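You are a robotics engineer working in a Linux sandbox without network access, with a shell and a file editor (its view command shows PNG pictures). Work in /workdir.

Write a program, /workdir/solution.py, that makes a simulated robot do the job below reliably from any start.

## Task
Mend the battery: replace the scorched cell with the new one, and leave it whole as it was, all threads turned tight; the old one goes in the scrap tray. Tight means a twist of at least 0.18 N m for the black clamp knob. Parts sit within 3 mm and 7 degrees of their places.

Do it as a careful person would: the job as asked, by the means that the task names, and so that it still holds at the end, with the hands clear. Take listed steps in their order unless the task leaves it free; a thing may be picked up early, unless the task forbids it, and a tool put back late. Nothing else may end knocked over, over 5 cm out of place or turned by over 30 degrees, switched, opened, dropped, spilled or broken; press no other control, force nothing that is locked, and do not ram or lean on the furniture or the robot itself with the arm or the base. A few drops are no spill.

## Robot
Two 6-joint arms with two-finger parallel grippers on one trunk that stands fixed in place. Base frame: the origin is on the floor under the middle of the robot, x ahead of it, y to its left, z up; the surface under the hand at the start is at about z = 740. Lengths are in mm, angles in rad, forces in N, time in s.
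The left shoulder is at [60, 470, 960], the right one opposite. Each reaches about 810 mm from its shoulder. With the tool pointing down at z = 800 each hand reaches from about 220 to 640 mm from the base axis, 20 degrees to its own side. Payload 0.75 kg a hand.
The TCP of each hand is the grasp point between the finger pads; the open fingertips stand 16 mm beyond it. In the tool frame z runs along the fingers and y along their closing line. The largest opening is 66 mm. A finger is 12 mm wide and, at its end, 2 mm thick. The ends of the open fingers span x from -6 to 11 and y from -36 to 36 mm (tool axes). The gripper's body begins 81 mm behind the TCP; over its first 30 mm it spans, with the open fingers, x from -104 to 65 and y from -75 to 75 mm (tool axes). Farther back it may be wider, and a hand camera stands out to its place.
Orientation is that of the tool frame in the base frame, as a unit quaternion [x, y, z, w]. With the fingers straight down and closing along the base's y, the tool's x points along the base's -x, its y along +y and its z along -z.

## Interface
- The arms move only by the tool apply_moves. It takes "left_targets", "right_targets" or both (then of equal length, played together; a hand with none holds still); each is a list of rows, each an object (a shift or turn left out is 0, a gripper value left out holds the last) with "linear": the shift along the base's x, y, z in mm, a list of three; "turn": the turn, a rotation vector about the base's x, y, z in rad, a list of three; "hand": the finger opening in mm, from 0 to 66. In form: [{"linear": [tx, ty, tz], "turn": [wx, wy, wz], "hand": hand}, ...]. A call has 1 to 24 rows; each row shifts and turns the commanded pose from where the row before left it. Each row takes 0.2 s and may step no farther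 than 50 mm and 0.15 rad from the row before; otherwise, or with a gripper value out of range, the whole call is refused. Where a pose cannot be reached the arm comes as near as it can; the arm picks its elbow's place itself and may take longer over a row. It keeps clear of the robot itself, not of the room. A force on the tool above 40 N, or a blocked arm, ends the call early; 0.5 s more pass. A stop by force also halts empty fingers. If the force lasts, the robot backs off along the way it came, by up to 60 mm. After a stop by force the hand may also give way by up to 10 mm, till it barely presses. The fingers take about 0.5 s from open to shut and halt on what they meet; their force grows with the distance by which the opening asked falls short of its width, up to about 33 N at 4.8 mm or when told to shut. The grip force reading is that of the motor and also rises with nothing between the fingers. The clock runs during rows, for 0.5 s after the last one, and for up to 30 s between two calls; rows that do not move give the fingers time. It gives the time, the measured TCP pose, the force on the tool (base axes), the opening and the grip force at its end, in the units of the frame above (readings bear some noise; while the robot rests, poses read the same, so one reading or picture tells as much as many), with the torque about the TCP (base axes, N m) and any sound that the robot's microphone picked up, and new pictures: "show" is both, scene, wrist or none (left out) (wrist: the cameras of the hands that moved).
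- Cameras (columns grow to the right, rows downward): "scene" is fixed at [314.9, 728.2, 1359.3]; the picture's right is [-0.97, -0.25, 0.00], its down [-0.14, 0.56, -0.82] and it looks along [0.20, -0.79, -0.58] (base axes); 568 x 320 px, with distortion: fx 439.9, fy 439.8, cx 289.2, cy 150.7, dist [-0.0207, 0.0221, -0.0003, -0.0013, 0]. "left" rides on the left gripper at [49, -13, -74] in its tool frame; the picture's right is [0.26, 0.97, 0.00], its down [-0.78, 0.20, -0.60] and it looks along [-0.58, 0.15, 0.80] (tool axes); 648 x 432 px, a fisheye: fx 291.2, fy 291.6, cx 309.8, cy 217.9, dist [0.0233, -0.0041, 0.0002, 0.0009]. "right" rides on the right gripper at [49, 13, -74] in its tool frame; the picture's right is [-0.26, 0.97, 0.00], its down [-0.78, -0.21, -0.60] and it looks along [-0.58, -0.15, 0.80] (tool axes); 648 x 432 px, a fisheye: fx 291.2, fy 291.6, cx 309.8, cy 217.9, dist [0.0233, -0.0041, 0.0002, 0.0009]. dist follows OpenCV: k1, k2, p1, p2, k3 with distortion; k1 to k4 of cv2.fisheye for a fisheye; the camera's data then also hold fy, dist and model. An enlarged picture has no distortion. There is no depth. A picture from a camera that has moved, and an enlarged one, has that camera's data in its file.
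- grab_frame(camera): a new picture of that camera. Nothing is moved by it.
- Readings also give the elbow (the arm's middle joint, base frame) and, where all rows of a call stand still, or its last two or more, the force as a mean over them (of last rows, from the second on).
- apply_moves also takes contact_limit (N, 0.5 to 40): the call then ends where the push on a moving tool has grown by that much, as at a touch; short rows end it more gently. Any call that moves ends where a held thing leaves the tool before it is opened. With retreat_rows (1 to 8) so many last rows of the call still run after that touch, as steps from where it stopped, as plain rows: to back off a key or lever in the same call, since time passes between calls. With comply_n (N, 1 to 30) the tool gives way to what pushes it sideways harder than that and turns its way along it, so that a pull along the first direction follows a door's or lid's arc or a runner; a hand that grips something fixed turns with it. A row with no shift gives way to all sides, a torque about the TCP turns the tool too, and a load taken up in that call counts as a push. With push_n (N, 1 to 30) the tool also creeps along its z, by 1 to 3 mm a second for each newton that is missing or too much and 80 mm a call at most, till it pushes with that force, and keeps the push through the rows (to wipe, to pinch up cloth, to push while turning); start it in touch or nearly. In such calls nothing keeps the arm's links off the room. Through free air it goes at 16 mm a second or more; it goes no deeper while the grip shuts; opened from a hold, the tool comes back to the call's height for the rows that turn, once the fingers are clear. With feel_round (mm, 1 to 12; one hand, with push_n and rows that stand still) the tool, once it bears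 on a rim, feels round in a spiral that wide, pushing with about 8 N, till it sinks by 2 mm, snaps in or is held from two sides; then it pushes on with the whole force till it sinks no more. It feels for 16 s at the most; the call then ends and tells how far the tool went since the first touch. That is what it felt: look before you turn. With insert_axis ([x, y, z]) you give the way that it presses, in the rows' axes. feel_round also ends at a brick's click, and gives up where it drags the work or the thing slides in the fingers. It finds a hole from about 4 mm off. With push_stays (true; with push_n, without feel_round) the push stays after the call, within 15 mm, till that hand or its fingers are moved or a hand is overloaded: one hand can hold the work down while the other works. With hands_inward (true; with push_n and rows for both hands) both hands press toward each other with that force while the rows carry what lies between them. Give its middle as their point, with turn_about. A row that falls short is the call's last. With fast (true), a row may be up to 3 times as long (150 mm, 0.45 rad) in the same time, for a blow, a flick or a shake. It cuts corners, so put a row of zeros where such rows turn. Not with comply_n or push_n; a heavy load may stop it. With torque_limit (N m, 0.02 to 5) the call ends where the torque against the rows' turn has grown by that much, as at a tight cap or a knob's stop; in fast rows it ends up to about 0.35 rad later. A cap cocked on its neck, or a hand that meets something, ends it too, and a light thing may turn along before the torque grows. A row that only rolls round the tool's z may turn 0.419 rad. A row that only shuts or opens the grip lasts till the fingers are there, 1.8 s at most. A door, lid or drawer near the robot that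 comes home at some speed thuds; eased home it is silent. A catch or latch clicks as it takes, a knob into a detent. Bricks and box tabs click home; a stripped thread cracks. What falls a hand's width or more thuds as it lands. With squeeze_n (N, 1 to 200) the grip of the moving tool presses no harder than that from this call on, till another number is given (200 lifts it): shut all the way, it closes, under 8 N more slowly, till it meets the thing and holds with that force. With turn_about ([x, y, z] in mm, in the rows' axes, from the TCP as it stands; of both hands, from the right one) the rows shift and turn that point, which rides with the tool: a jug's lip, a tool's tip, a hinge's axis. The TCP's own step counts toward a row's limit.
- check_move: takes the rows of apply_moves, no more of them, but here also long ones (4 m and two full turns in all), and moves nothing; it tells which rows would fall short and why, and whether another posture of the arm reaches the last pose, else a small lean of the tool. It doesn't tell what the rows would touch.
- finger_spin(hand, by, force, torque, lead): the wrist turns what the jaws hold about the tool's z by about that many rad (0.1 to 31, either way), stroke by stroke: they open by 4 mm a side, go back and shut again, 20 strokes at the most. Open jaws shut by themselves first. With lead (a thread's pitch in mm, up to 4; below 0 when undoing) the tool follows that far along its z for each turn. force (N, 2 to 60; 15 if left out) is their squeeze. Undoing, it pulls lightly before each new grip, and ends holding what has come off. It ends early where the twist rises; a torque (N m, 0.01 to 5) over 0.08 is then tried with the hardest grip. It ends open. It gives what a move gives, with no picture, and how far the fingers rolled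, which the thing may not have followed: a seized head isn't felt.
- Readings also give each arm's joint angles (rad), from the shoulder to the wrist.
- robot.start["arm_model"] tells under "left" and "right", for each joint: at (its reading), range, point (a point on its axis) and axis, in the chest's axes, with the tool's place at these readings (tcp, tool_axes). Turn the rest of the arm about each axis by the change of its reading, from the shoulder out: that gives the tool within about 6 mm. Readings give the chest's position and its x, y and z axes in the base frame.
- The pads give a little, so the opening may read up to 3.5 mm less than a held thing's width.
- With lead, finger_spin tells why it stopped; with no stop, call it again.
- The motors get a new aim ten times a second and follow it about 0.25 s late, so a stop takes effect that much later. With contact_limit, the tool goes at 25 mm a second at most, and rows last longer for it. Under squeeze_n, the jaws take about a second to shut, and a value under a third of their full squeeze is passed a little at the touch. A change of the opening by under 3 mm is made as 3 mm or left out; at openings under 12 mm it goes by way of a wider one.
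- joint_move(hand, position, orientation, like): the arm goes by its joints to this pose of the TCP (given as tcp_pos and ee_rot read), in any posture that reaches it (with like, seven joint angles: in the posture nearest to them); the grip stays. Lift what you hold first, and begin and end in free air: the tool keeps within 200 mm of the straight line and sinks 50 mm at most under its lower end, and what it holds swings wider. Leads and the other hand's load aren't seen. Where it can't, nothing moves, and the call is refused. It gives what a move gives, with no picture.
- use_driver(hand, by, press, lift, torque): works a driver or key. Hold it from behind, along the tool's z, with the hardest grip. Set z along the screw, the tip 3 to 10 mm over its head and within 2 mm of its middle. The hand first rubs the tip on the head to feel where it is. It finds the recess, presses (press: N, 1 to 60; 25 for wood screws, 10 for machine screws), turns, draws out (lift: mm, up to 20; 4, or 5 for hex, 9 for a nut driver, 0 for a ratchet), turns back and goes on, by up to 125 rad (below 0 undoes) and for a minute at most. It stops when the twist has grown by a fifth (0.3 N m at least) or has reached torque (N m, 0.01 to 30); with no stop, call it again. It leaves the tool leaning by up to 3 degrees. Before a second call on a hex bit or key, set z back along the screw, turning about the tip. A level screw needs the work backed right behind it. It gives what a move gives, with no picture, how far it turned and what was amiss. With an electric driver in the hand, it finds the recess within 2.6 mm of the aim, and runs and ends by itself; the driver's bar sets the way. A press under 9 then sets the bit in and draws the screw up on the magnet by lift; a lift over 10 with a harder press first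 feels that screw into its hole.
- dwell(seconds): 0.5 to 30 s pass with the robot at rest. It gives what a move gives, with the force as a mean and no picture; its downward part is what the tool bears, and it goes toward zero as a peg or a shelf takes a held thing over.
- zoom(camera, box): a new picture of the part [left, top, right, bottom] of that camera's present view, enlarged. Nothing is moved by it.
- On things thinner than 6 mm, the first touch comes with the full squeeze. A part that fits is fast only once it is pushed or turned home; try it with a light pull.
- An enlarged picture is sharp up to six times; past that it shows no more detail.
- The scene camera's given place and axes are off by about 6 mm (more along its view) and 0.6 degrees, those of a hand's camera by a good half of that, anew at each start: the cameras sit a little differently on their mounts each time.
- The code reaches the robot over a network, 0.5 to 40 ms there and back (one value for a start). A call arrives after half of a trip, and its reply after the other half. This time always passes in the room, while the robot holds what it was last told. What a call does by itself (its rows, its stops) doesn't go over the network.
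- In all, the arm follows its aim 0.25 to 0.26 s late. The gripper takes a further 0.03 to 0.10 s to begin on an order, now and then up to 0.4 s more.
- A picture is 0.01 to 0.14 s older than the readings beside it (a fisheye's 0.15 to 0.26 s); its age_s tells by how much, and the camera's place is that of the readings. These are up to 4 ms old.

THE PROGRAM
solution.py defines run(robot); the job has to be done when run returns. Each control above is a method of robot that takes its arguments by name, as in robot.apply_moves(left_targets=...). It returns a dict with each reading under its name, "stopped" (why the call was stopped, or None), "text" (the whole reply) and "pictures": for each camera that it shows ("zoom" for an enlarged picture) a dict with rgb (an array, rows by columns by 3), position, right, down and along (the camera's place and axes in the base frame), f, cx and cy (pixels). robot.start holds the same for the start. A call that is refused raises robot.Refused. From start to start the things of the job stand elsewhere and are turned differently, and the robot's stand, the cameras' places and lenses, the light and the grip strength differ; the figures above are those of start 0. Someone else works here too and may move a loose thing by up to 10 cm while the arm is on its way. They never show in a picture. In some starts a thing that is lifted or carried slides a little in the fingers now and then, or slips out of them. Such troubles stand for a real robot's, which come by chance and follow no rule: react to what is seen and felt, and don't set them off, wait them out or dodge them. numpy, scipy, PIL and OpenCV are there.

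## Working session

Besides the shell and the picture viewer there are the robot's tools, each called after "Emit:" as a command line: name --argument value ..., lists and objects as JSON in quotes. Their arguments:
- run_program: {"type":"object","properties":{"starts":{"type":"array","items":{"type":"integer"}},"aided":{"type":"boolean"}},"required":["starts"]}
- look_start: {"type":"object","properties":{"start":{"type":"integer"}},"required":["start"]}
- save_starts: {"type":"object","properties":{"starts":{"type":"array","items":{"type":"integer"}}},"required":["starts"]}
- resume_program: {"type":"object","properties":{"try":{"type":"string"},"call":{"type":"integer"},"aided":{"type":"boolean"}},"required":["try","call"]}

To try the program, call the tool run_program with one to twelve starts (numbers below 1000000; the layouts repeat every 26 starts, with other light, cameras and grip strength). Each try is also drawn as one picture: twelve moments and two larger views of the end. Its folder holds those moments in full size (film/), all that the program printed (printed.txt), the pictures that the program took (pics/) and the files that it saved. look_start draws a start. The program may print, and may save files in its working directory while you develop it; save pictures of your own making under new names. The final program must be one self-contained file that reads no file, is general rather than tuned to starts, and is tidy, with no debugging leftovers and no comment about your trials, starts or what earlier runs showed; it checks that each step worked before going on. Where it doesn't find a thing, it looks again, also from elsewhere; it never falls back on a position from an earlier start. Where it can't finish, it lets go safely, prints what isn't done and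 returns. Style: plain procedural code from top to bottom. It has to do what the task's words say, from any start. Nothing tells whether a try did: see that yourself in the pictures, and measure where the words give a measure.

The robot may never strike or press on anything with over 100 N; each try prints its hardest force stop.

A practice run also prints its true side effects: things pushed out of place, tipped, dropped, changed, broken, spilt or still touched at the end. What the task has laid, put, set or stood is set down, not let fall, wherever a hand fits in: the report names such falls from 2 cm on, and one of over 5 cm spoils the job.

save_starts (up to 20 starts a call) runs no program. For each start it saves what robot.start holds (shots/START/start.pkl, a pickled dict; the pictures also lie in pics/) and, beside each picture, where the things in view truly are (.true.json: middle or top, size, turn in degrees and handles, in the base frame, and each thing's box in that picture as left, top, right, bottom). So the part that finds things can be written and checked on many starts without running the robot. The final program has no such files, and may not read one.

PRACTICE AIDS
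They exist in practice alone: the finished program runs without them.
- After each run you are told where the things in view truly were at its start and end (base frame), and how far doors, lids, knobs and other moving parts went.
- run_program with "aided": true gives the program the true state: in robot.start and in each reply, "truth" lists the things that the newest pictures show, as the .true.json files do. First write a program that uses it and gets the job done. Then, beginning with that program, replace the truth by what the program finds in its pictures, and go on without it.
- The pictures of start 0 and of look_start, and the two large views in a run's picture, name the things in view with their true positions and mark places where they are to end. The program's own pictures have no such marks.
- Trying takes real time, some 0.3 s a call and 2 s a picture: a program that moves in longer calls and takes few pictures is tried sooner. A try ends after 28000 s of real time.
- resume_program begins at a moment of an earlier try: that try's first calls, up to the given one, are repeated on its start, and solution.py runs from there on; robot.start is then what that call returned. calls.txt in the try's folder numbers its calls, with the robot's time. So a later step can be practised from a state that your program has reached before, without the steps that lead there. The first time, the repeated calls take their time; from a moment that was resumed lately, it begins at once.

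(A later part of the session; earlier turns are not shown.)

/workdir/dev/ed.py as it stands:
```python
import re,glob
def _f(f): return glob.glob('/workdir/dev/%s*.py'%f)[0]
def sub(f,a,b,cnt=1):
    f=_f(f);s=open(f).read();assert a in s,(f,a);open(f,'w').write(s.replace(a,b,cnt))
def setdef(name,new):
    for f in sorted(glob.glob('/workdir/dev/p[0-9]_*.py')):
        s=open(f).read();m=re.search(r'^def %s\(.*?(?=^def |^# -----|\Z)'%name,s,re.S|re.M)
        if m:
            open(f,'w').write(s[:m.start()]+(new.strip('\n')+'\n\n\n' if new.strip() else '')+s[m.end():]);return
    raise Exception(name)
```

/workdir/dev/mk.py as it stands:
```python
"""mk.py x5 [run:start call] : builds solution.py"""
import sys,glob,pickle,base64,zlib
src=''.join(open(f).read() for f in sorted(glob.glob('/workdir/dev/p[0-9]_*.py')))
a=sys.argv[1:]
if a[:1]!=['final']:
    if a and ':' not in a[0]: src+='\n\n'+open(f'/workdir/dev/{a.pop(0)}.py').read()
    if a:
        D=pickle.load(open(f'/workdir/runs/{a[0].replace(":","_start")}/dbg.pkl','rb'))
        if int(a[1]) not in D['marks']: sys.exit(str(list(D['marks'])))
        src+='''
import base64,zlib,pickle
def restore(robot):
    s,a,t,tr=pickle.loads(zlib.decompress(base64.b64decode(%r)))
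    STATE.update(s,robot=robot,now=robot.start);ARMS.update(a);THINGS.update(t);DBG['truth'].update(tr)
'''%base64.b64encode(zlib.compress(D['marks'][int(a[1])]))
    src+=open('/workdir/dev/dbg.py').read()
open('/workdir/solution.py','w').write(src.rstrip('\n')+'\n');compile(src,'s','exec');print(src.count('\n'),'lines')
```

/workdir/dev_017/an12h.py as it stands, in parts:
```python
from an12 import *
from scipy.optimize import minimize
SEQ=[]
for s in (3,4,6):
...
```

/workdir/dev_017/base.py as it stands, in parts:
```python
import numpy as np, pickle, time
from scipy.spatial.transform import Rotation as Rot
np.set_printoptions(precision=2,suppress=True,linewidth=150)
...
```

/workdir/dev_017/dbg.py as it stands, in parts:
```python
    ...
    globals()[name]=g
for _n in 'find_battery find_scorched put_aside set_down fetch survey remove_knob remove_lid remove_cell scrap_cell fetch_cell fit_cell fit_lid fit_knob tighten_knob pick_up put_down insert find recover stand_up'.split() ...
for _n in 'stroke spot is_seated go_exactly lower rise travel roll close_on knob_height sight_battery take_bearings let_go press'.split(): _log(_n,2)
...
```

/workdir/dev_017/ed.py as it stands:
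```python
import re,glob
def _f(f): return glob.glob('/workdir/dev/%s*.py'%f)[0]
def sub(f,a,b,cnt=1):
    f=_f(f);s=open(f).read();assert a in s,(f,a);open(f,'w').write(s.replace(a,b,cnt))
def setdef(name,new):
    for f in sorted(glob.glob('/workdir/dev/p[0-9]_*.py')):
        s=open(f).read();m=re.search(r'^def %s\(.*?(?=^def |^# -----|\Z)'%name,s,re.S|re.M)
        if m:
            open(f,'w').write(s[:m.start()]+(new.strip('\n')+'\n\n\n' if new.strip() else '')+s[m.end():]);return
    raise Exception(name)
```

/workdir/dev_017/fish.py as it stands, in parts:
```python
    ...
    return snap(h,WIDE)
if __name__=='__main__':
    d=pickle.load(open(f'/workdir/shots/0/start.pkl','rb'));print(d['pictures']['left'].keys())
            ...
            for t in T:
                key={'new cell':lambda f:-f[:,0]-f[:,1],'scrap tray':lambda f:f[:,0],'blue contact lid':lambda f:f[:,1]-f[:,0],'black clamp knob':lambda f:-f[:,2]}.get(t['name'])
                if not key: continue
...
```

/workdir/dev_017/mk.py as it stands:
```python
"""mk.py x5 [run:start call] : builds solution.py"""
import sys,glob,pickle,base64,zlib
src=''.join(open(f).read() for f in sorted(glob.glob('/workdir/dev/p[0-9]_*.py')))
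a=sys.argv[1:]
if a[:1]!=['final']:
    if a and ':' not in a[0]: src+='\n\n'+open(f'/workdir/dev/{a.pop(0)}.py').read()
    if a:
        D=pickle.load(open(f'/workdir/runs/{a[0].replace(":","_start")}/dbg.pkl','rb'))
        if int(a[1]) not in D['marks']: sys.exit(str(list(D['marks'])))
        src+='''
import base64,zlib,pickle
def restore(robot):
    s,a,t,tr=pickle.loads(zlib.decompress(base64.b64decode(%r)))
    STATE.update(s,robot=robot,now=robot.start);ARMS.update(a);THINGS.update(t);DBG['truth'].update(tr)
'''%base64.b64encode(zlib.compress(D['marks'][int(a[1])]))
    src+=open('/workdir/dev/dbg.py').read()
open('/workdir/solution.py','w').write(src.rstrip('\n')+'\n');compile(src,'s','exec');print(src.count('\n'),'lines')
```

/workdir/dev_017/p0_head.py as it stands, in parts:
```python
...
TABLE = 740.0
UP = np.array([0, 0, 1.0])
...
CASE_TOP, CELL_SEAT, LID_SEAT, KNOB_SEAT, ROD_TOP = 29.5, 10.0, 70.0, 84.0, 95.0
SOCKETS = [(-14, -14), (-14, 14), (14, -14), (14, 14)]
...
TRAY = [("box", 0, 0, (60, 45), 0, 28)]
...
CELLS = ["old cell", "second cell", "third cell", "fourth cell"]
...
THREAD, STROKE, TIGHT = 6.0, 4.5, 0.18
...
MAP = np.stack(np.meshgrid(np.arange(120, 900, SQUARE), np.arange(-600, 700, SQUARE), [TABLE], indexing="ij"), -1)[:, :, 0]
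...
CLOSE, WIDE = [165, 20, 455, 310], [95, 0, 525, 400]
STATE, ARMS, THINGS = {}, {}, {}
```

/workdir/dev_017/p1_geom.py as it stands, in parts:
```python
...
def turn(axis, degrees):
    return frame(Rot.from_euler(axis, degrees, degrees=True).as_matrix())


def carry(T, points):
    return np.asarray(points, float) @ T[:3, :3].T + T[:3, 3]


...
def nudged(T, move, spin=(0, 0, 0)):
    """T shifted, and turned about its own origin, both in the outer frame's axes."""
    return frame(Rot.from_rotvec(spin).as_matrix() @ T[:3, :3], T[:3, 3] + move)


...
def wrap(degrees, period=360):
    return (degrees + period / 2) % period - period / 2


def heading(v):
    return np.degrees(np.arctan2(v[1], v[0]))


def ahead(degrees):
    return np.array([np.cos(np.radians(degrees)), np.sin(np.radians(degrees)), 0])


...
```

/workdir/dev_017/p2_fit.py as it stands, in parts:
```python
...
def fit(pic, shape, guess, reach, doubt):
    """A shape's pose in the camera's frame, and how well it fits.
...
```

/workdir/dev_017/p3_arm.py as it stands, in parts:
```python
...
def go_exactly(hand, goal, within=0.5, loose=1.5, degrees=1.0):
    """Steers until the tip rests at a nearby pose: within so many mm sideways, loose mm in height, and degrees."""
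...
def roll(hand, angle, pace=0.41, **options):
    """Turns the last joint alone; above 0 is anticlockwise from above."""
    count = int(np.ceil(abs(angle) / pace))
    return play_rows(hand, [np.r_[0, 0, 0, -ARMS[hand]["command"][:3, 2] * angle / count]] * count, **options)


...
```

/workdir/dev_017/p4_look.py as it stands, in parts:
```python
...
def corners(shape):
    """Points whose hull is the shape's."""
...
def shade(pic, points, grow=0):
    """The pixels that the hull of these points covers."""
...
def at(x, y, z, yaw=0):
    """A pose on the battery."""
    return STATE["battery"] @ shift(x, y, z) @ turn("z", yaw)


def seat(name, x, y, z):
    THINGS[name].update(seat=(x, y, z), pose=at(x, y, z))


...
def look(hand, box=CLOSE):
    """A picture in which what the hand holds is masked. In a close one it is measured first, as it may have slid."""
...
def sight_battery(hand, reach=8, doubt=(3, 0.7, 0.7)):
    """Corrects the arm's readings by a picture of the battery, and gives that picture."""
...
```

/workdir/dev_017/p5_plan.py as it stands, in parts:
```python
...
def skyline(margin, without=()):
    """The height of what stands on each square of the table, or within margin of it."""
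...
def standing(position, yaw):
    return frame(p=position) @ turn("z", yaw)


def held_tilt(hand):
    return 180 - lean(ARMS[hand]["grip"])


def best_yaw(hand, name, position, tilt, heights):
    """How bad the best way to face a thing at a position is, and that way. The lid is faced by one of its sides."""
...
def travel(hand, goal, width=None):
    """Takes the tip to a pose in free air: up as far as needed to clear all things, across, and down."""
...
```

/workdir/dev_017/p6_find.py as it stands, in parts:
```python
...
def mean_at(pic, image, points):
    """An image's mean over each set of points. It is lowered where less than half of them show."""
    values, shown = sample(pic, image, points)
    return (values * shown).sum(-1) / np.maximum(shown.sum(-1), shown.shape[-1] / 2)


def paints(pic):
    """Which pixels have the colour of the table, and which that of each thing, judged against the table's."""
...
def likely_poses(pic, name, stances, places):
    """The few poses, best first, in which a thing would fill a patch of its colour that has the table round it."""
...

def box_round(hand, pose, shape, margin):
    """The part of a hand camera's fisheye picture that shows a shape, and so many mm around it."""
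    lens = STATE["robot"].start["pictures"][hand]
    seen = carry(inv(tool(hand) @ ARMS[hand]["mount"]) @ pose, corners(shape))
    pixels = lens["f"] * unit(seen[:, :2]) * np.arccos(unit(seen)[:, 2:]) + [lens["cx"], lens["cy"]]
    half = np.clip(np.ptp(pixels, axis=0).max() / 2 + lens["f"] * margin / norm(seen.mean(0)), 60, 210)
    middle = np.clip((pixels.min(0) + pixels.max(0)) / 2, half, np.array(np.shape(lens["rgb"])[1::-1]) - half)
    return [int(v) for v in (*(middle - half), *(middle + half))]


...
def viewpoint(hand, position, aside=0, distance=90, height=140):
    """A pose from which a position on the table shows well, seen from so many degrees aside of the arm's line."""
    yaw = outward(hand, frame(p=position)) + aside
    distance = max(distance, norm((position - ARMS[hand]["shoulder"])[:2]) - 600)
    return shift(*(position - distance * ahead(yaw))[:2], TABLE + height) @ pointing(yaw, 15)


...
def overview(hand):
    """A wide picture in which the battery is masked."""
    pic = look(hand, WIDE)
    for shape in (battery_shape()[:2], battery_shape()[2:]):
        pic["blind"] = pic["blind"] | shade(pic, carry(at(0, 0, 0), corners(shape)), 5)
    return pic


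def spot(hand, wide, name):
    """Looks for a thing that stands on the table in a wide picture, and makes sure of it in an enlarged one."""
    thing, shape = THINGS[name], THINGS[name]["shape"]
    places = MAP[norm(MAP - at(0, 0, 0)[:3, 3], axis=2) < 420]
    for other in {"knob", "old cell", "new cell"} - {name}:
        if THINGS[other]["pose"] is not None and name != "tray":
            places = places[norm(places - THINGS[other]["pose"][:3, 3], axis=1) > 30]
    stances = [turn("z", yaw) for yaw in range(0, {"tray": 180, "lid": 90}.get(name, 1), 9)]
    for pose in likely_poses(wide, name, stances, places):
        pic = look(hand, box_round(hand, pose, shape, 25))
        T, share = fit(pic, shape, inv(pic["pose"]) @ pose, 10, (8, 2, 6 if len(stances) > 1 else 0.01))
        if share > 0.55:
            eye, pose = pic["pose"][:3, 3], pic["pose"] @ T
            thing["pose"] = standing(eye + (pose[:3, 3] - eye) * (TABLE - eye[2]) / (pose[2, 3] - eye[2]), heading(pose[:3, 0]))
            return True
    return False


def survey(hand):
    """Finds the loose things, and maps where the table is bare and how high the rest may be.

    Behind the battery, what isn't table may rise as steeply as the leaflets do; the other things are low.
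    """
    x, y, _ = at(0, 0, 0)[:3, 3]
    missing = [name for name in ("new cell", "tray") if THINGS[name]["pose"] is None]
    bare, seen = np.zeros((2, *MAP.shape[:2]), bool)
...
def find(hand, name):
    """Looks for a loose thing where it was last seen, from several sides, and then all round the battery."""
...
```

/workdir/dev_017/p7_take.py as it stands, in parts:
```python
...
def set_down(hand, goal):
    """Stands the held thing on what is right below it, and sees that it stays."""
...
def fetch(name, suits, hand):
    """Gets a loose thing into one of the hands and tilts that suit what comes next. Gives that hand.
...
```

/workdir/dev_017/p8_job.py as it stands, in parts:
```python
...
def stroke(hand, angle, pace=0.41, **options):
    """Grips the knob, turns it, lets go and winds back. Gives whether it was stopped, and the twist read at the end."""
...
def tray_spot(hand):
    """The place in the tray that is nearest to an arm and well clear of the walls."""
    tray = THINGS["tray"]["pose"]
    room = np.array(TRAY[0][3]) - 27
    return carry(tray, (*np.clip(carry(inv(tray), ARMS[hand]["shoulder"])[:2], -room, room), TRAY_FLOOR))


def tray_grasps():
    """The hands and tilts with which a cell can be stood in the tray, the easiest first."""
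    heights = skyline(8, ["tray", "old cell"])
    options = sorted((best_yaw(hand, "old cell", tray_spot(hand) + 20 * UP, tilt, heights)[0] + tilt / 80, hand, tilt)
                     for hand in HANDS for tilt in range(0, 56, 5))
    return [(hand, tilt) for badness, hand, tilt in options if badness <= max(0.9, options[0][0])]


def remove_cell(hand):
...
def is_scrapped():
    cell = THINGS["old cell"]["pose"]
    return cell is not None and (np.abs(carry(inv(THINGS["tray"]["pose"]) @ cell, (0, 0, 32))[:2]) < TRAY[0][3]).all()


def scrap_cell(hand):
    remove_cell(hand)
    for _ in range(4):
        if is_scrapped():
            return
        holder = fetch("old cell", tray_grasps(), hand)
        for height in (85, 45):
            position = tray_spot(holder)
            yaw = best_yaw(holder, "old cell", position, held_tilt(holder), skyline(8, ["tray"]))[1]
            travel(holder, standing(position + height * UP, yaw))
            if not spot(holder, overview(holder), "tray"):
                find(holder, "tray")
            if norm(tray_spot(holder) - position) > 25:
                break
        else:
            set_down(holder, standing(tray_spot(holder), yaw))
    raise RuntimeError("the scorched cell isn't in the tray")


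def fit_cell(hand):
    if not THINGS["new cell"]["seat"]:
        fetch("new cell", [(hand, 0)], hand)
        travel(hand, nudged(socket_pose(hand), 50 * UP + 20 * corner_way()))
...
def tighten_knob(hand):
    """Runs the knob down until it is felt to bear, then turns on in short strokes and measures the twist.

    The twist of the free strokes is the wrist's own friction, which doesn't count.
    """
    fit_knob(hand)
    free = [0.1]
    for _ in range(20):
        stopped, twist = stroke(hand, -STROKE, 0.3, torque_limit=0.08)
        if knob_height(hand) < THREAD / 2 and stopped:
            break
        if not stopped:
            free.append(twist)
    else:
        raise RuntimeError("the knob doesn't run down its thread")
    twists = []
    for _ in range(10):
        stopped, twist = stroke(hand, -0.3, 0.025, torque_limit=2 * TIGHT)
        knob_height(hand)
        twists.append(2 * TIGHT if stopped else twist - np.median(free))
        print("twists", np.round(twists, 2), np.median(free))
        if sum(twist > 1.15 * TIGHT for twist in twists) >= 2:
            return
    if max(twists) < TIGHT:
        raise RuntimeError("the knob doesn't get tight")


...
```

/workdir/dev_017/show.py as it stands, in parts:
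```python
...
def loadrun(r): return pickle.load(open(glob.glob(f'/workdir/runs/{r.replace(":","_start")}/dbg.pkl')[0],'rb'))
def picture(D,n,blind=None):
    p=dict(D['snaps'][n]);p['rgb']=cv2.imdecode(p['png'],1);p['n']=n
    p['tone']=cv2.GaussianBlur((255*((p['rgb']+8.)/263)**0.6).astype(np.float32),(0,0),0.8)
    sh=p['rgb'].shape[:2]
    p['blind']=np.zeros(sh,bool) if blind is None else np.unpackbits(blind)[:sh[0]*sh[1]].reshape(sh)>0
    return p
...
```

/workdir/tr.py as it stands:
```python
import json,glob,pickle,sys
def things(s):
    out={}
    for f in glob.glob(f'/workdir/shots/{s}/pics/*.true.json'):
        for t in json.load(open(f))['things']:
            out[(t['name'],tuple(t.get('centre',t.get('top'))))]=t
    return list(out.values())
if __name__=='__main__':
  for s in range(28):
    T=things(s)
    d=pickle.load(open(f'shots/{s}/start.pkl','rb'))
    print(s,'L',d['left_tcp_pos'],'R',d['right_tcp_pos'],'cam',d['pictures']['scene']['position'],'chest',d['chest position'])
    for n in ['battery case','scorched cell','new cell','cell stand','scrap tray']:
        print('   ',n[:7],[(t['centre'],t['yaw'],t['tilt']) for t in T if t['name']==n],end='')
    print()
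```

View /workdir/pics/m.png

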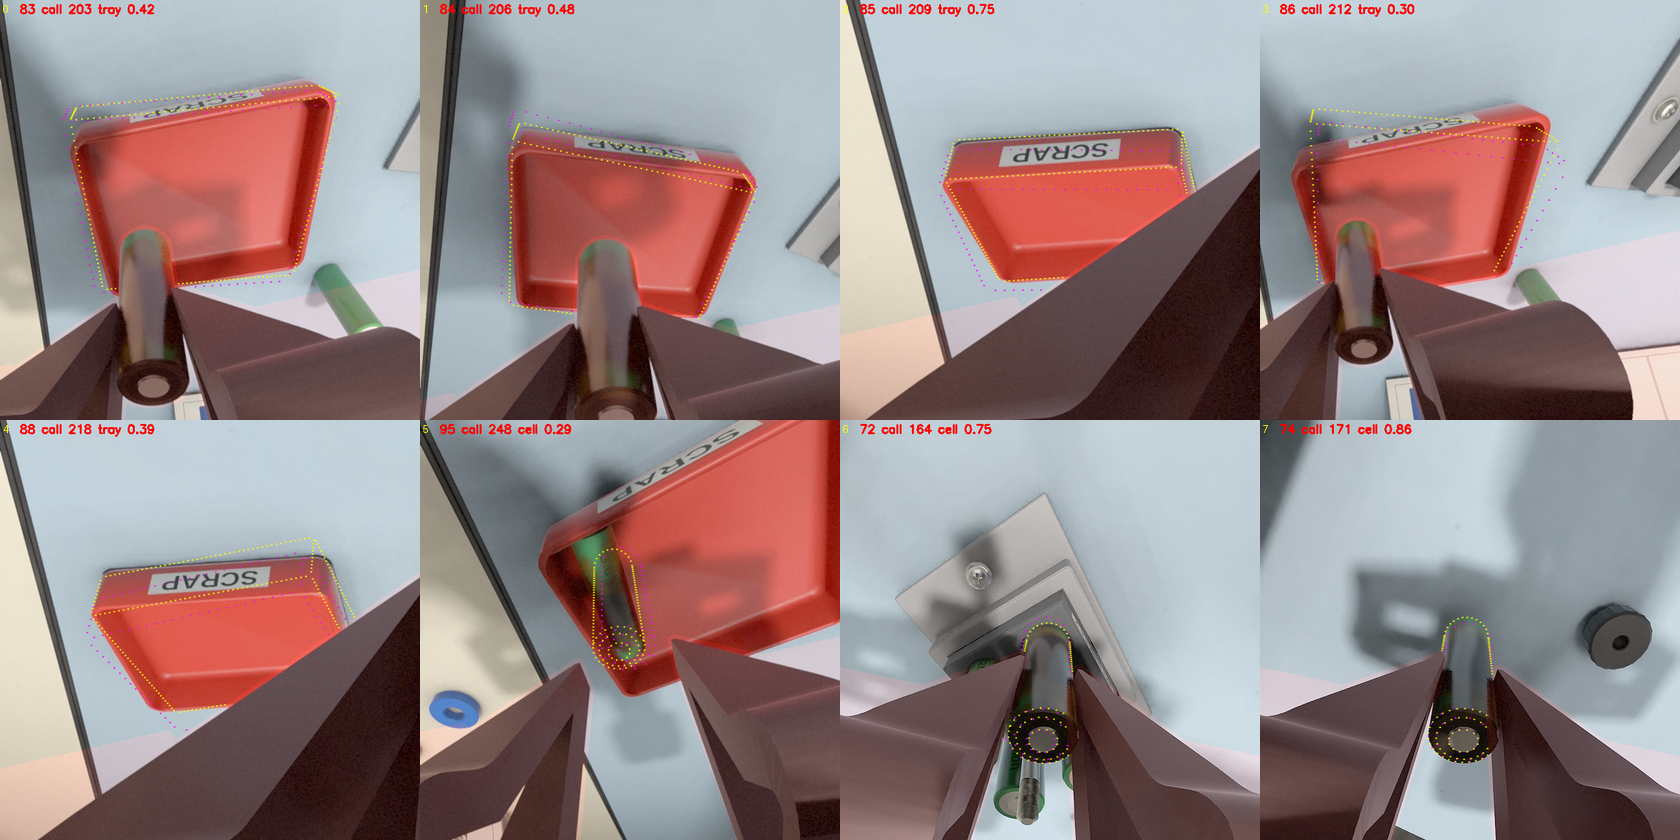

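```bash
cd /workdir/dev && python3 - <<'E'
from ed import *
sub('p0','from scipy.spatial','from scipy.optimize import minimize\nfrom scipy.spatial')
sub('p6','def box_round(','''def match_patch(pic, name, pose):
    """Shifts and turns a pose on the table until the thing covers its patch of colour. Gives it and how well it does."""
    hull = corners(THINGS[name]["shape"])
    patch = paints(pic)[name] & shade(pic, carry(pose, 1.6 * hull - 0.6 * hull.mean(0)), 4) & ~pic["blind"]

    def placed(change):
        return nudged(pose, (change[0], change[1], 0), np.radians(change[2]) * UP)

    def mismatch(change):
        covered = shade(pic, carry(placed(change), hull)) & ~pic["blind"]
        return np.count_nonzero(covered ^ patch) / max(np.count_nonzero(covered | patch), 1)

    best = np.zeros(3)
    for size in (9, -4):
        options = {"initial_simplex": best + size * np.eye(4, 3, -1), "xatol": 0.3, "fatol": 1}
        best = minimize(mismatch, best, method="Nelder-Mead", options=options).x
    return placed(best), 1 - mismatch(best)


def box_round(''')
E
cat > t3.py <<'E'
from fish import *
def replay(D,n):
    s=D['snaps'][n];h=s['hand'];p=picture(D,n);ARMS[h]=pickle.loads(pickle.dumps(s['arm']));THINGS.clear();THINGS.update(pickle.loads(pickle.dumps(s['things'])))
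    STATE.update(D['state']);STATE.update(now=s['now'],battery=s['battery'])
    class R:
        def zoom(self,**k): return dict(pictures=dict(zoom=p))
    STATE['robot']=R();time.sleep=lambda t:0
    return h,s
if __name__=='__main__':
  for st in (0,5,9,14,23,25):
    D=loadrun(f'017:{st}');o=[]
    for f in D['fits']:
        if f['name']=='tray' and D['snaps'].get(f['n']-1,{}).get('box')==WIDE:
            h,s=replay(D,f['n']-1);p=overview(h);tr=s['truth']['scrap tray']
            for P in likely_poses(p,'tray',[turn('z',y) for y in range(0,180,15)],MAP.reshape(-1,3)):
                P,q=match_patch(p,'tray',P);o.append(f"{(P[:2,3]-tr['centre'][:2]).round()} {wrap(heading(P[:3,0])-tr['yaw'],180):.0f} q{q:.2f} v{1-p['blind'][shade(p,carry(P,corners(TRAY)))].mean():.1f};")
    print(st,*o[:9])
    import re
    n=int(re.search(r"find_scorched \S+ call (\d+)",open(f'../runs/017_start{st}/printed.txt').read())[1])+2
    h,s=replay(D,n);pic=sight_battery(h)
    for r,z,img in ((8,63.8,paints(pic)['new cell']),(5.5,64.2,pic['rgb'].mean(2))):
        print('     ',r,mean_at(pic,img,carry(at(0,0,CELL_SEAT),np.array([[r*ahead(a)+(x,y,z) for a in range(0,360,5)] for x,y in SOCKETS]))))
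E
python3 t3.py
```

```text
0 [-5. -4.] 0 q0.98 v0.6; [-4. -6.] 1 q0.97 v0.8; [-4. -9.] 0 q0.92 v1.0; [-4. -4.] 1 q0.97 v0.5;
      8 [0. 1. 1. 1.]
      5.5 [ 16.6  124.73 239.79 141.35]
5 [-5.  1.] 2 q0.92 v0.7; [2. 2.] 0 q0.93 v0.5; [3. 5.] -64 q0.84 v0.8; [ 10. -16.] -4 q0.96 v0.9; [1. 4.] -1 q0.97 v0.6; [3. 2.] -1 q0.98 v0.6;
      8 [0.   1.   1.   0.72]
      5.5 [ 42.49 246.35 237.94 230.13]
9 [5. 7.] 0 q0.96 v0.8; [6. 7.] -1 q0.96 v0.7; [8. 7.] -1 q0.91 v0.5;
      8 [0.   1.   0.99 0.97]
      5.5 [ 20.38 135.59 245.37 178.15]
14 [8. 2.] -1 q0.87 v0.7; [7. 6.] 1 q0.94 v0.9; [8. 8.] 0 q0.93 v0.8; [16.  8.] 4 q0.86 v0.6; [8. 8.] 1 q0.95 v0.8; [8. 8.] -0 q0.93 v0.8; [20. 12.] 7 q0.86 v0.6; [7. 6.] 0 q0.94 v0.9; [7. 7.] -0 q0.93 v0.8;
      8 [0. 1. 1. 1.]
      5.5 [ 29.29 141.33 213.53 183.32]
23 [4. 1.] -1 q0.96 v0.8; [6. 1.] -2 q0.94 v0.7;
      8 [0.   0.96 0.96 0.86]
      5.5 [ 21.58 153.99 222.55 165.32]
25 [ 4. -6.] -1 q0.92 v1.0; [ 1. -1.] -1 q0.96 v1.0; [ 4. -2.] 0 q0.95 v1.0; [8. 2.] 0 q0.90 v1.0; [-0. -1.] 0 q0.99 v1.0; [-4. -1.] 1 q0.98 v1.0; [ 4. -2.] -0 q0.93 v1.0; [ 9. -4.] -1 q0.90 v0.9; [ 2. -2.] -0 q0.98 v0.7;
      8 [0.   0.96 1.   0.86]
      5.5 [ 18.54 141.94 217.24 183.06]
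```

```bash
cd /workdir/dev && python3 - <<'E'
from ed import *
setdef('spot','''
def spot(hand, wide, name):
    """Looks for a thing that stands on the table in a wide picture, and makes sure of it in an enlarged one."""
    thing, shape = THINGS[name], THINGS[name]["shape"]
    places = MAP[norm(MAP - at(0, 0, 0)[:3, 3], axis=2) < 420]
    for other in {"knob", "old cell", "new cell"} - {name}:
        if THINGS[other]["pose"] is not None and name != "tray":
            places = places[norm(places - THINGS[other]["pose"][:3, 3], axis=1) > 30]
    stances = [turn("z", yaw) for yaw in range(0, {"tray": 180, "lid": 90}.get(name, 1), 15)]
    for pose in likely_poses(wide, name, stances, places):
        if len(stances) > 1:
            pose, share = match_patch(wide, name, pose)
        if name == "tray":
            if share > 0.86:
                thing["pose"] = pose
                return True
            continue
        pic = look(hand, box_round(hand, pose, shape, 25))
        T, share = fit(pic, shape, inv(pic["pose"]) @ pose, 10, (8, 2, 6 if len(stances) > 1 else 0.01))
        if share > 0.55:
            eye, pose = pic["pose"][:3, 3], pic["pose"] @ T
            thing["pose"] = standing(eye + (pose[:3, 3] - eye) * (TABLE - eye[2]) / (pose[2, 3] - eye[2]), heading(pose[:3, 0]))
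            return True
    return False
''')
setdef('find_scorched','''
def green_tops(pic):
    """For each socket, the share of the rim of the cell in it that is green."""
    rims = np.array([[8 * ahead(a) + (x, y, CELL_SEAT + 63.8) for a in range(0, 360, 5)] for x, y in SOCKETS])
    return 1 - mean_at(pic, ~paints(pic)["new cell"], carry(at(0, 0, 0), rims))


def find_scorched(hand):
    for aside in (30, 0, -30, 60):
        travel(hand, viewpoint(hand, at(0, 0, 0)[:3, 3], aside, 45, 125), 66)
        shares = green_tops(sight_battery(hand))
        worst, second = np.argsort(shares)[:2]
        if shares[second] - shares[worst] > 0.3:
            for name, (x, y) in zip(CELLS, np.roll(SOCKETS, -worst, 0)):
                seat(name, x, y, CELL_SEAT)
            STATE["socket"] = SOCKETS[worst]
            return
    raise RuntimeError("no cell looks scorched")
''')
setdef('scrap_cell','''
def scrap_cell(hand):
    remove_cell(hand)
    for _ in range(6):
        if is_scrapped():
            return
        holder = fetch("old cell", tray_grasps(), hand)
        for height in (70, 42):
            position = tray_spot(holder)
            yaw = best_yaw(holder, "old cell", position, held_tilt(holder), skyline(8, ["tray"]))[1]
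            travel(holder, standing(position + height * UP, yaw))
            look(holder)
            if not spot(holder, overview(holder), "tray"):
                find(holder, "tray")
                break
            if norm(tray_spot(holder) - position) > height / 3:
                break
        else:
            go_exactly(holder, standing(tray_spot(holder) + 34 * UP, yaw), 5, 5, 2)
            set_down(holder, standing(tray_spot(holder), yaw))
    raise RuntimeError("the scorched cell isn't in the tray")
''')
sub('p8','stroke(hand, -0.3, 0.025, torque_limit=2 * TIGHT)','stroke(hand, -0.4, 0.025, torque_limit=2 * TIGHT)')
sub('p8','for twist in twists) >= 2:','for twist in twists) >= 4:')
sub('p8','''    twists = []
    for _ in range(10):''','''    twists = []
    for _ in range(8):''')
E
python3 mk.py
```

```text
1503 lines
```

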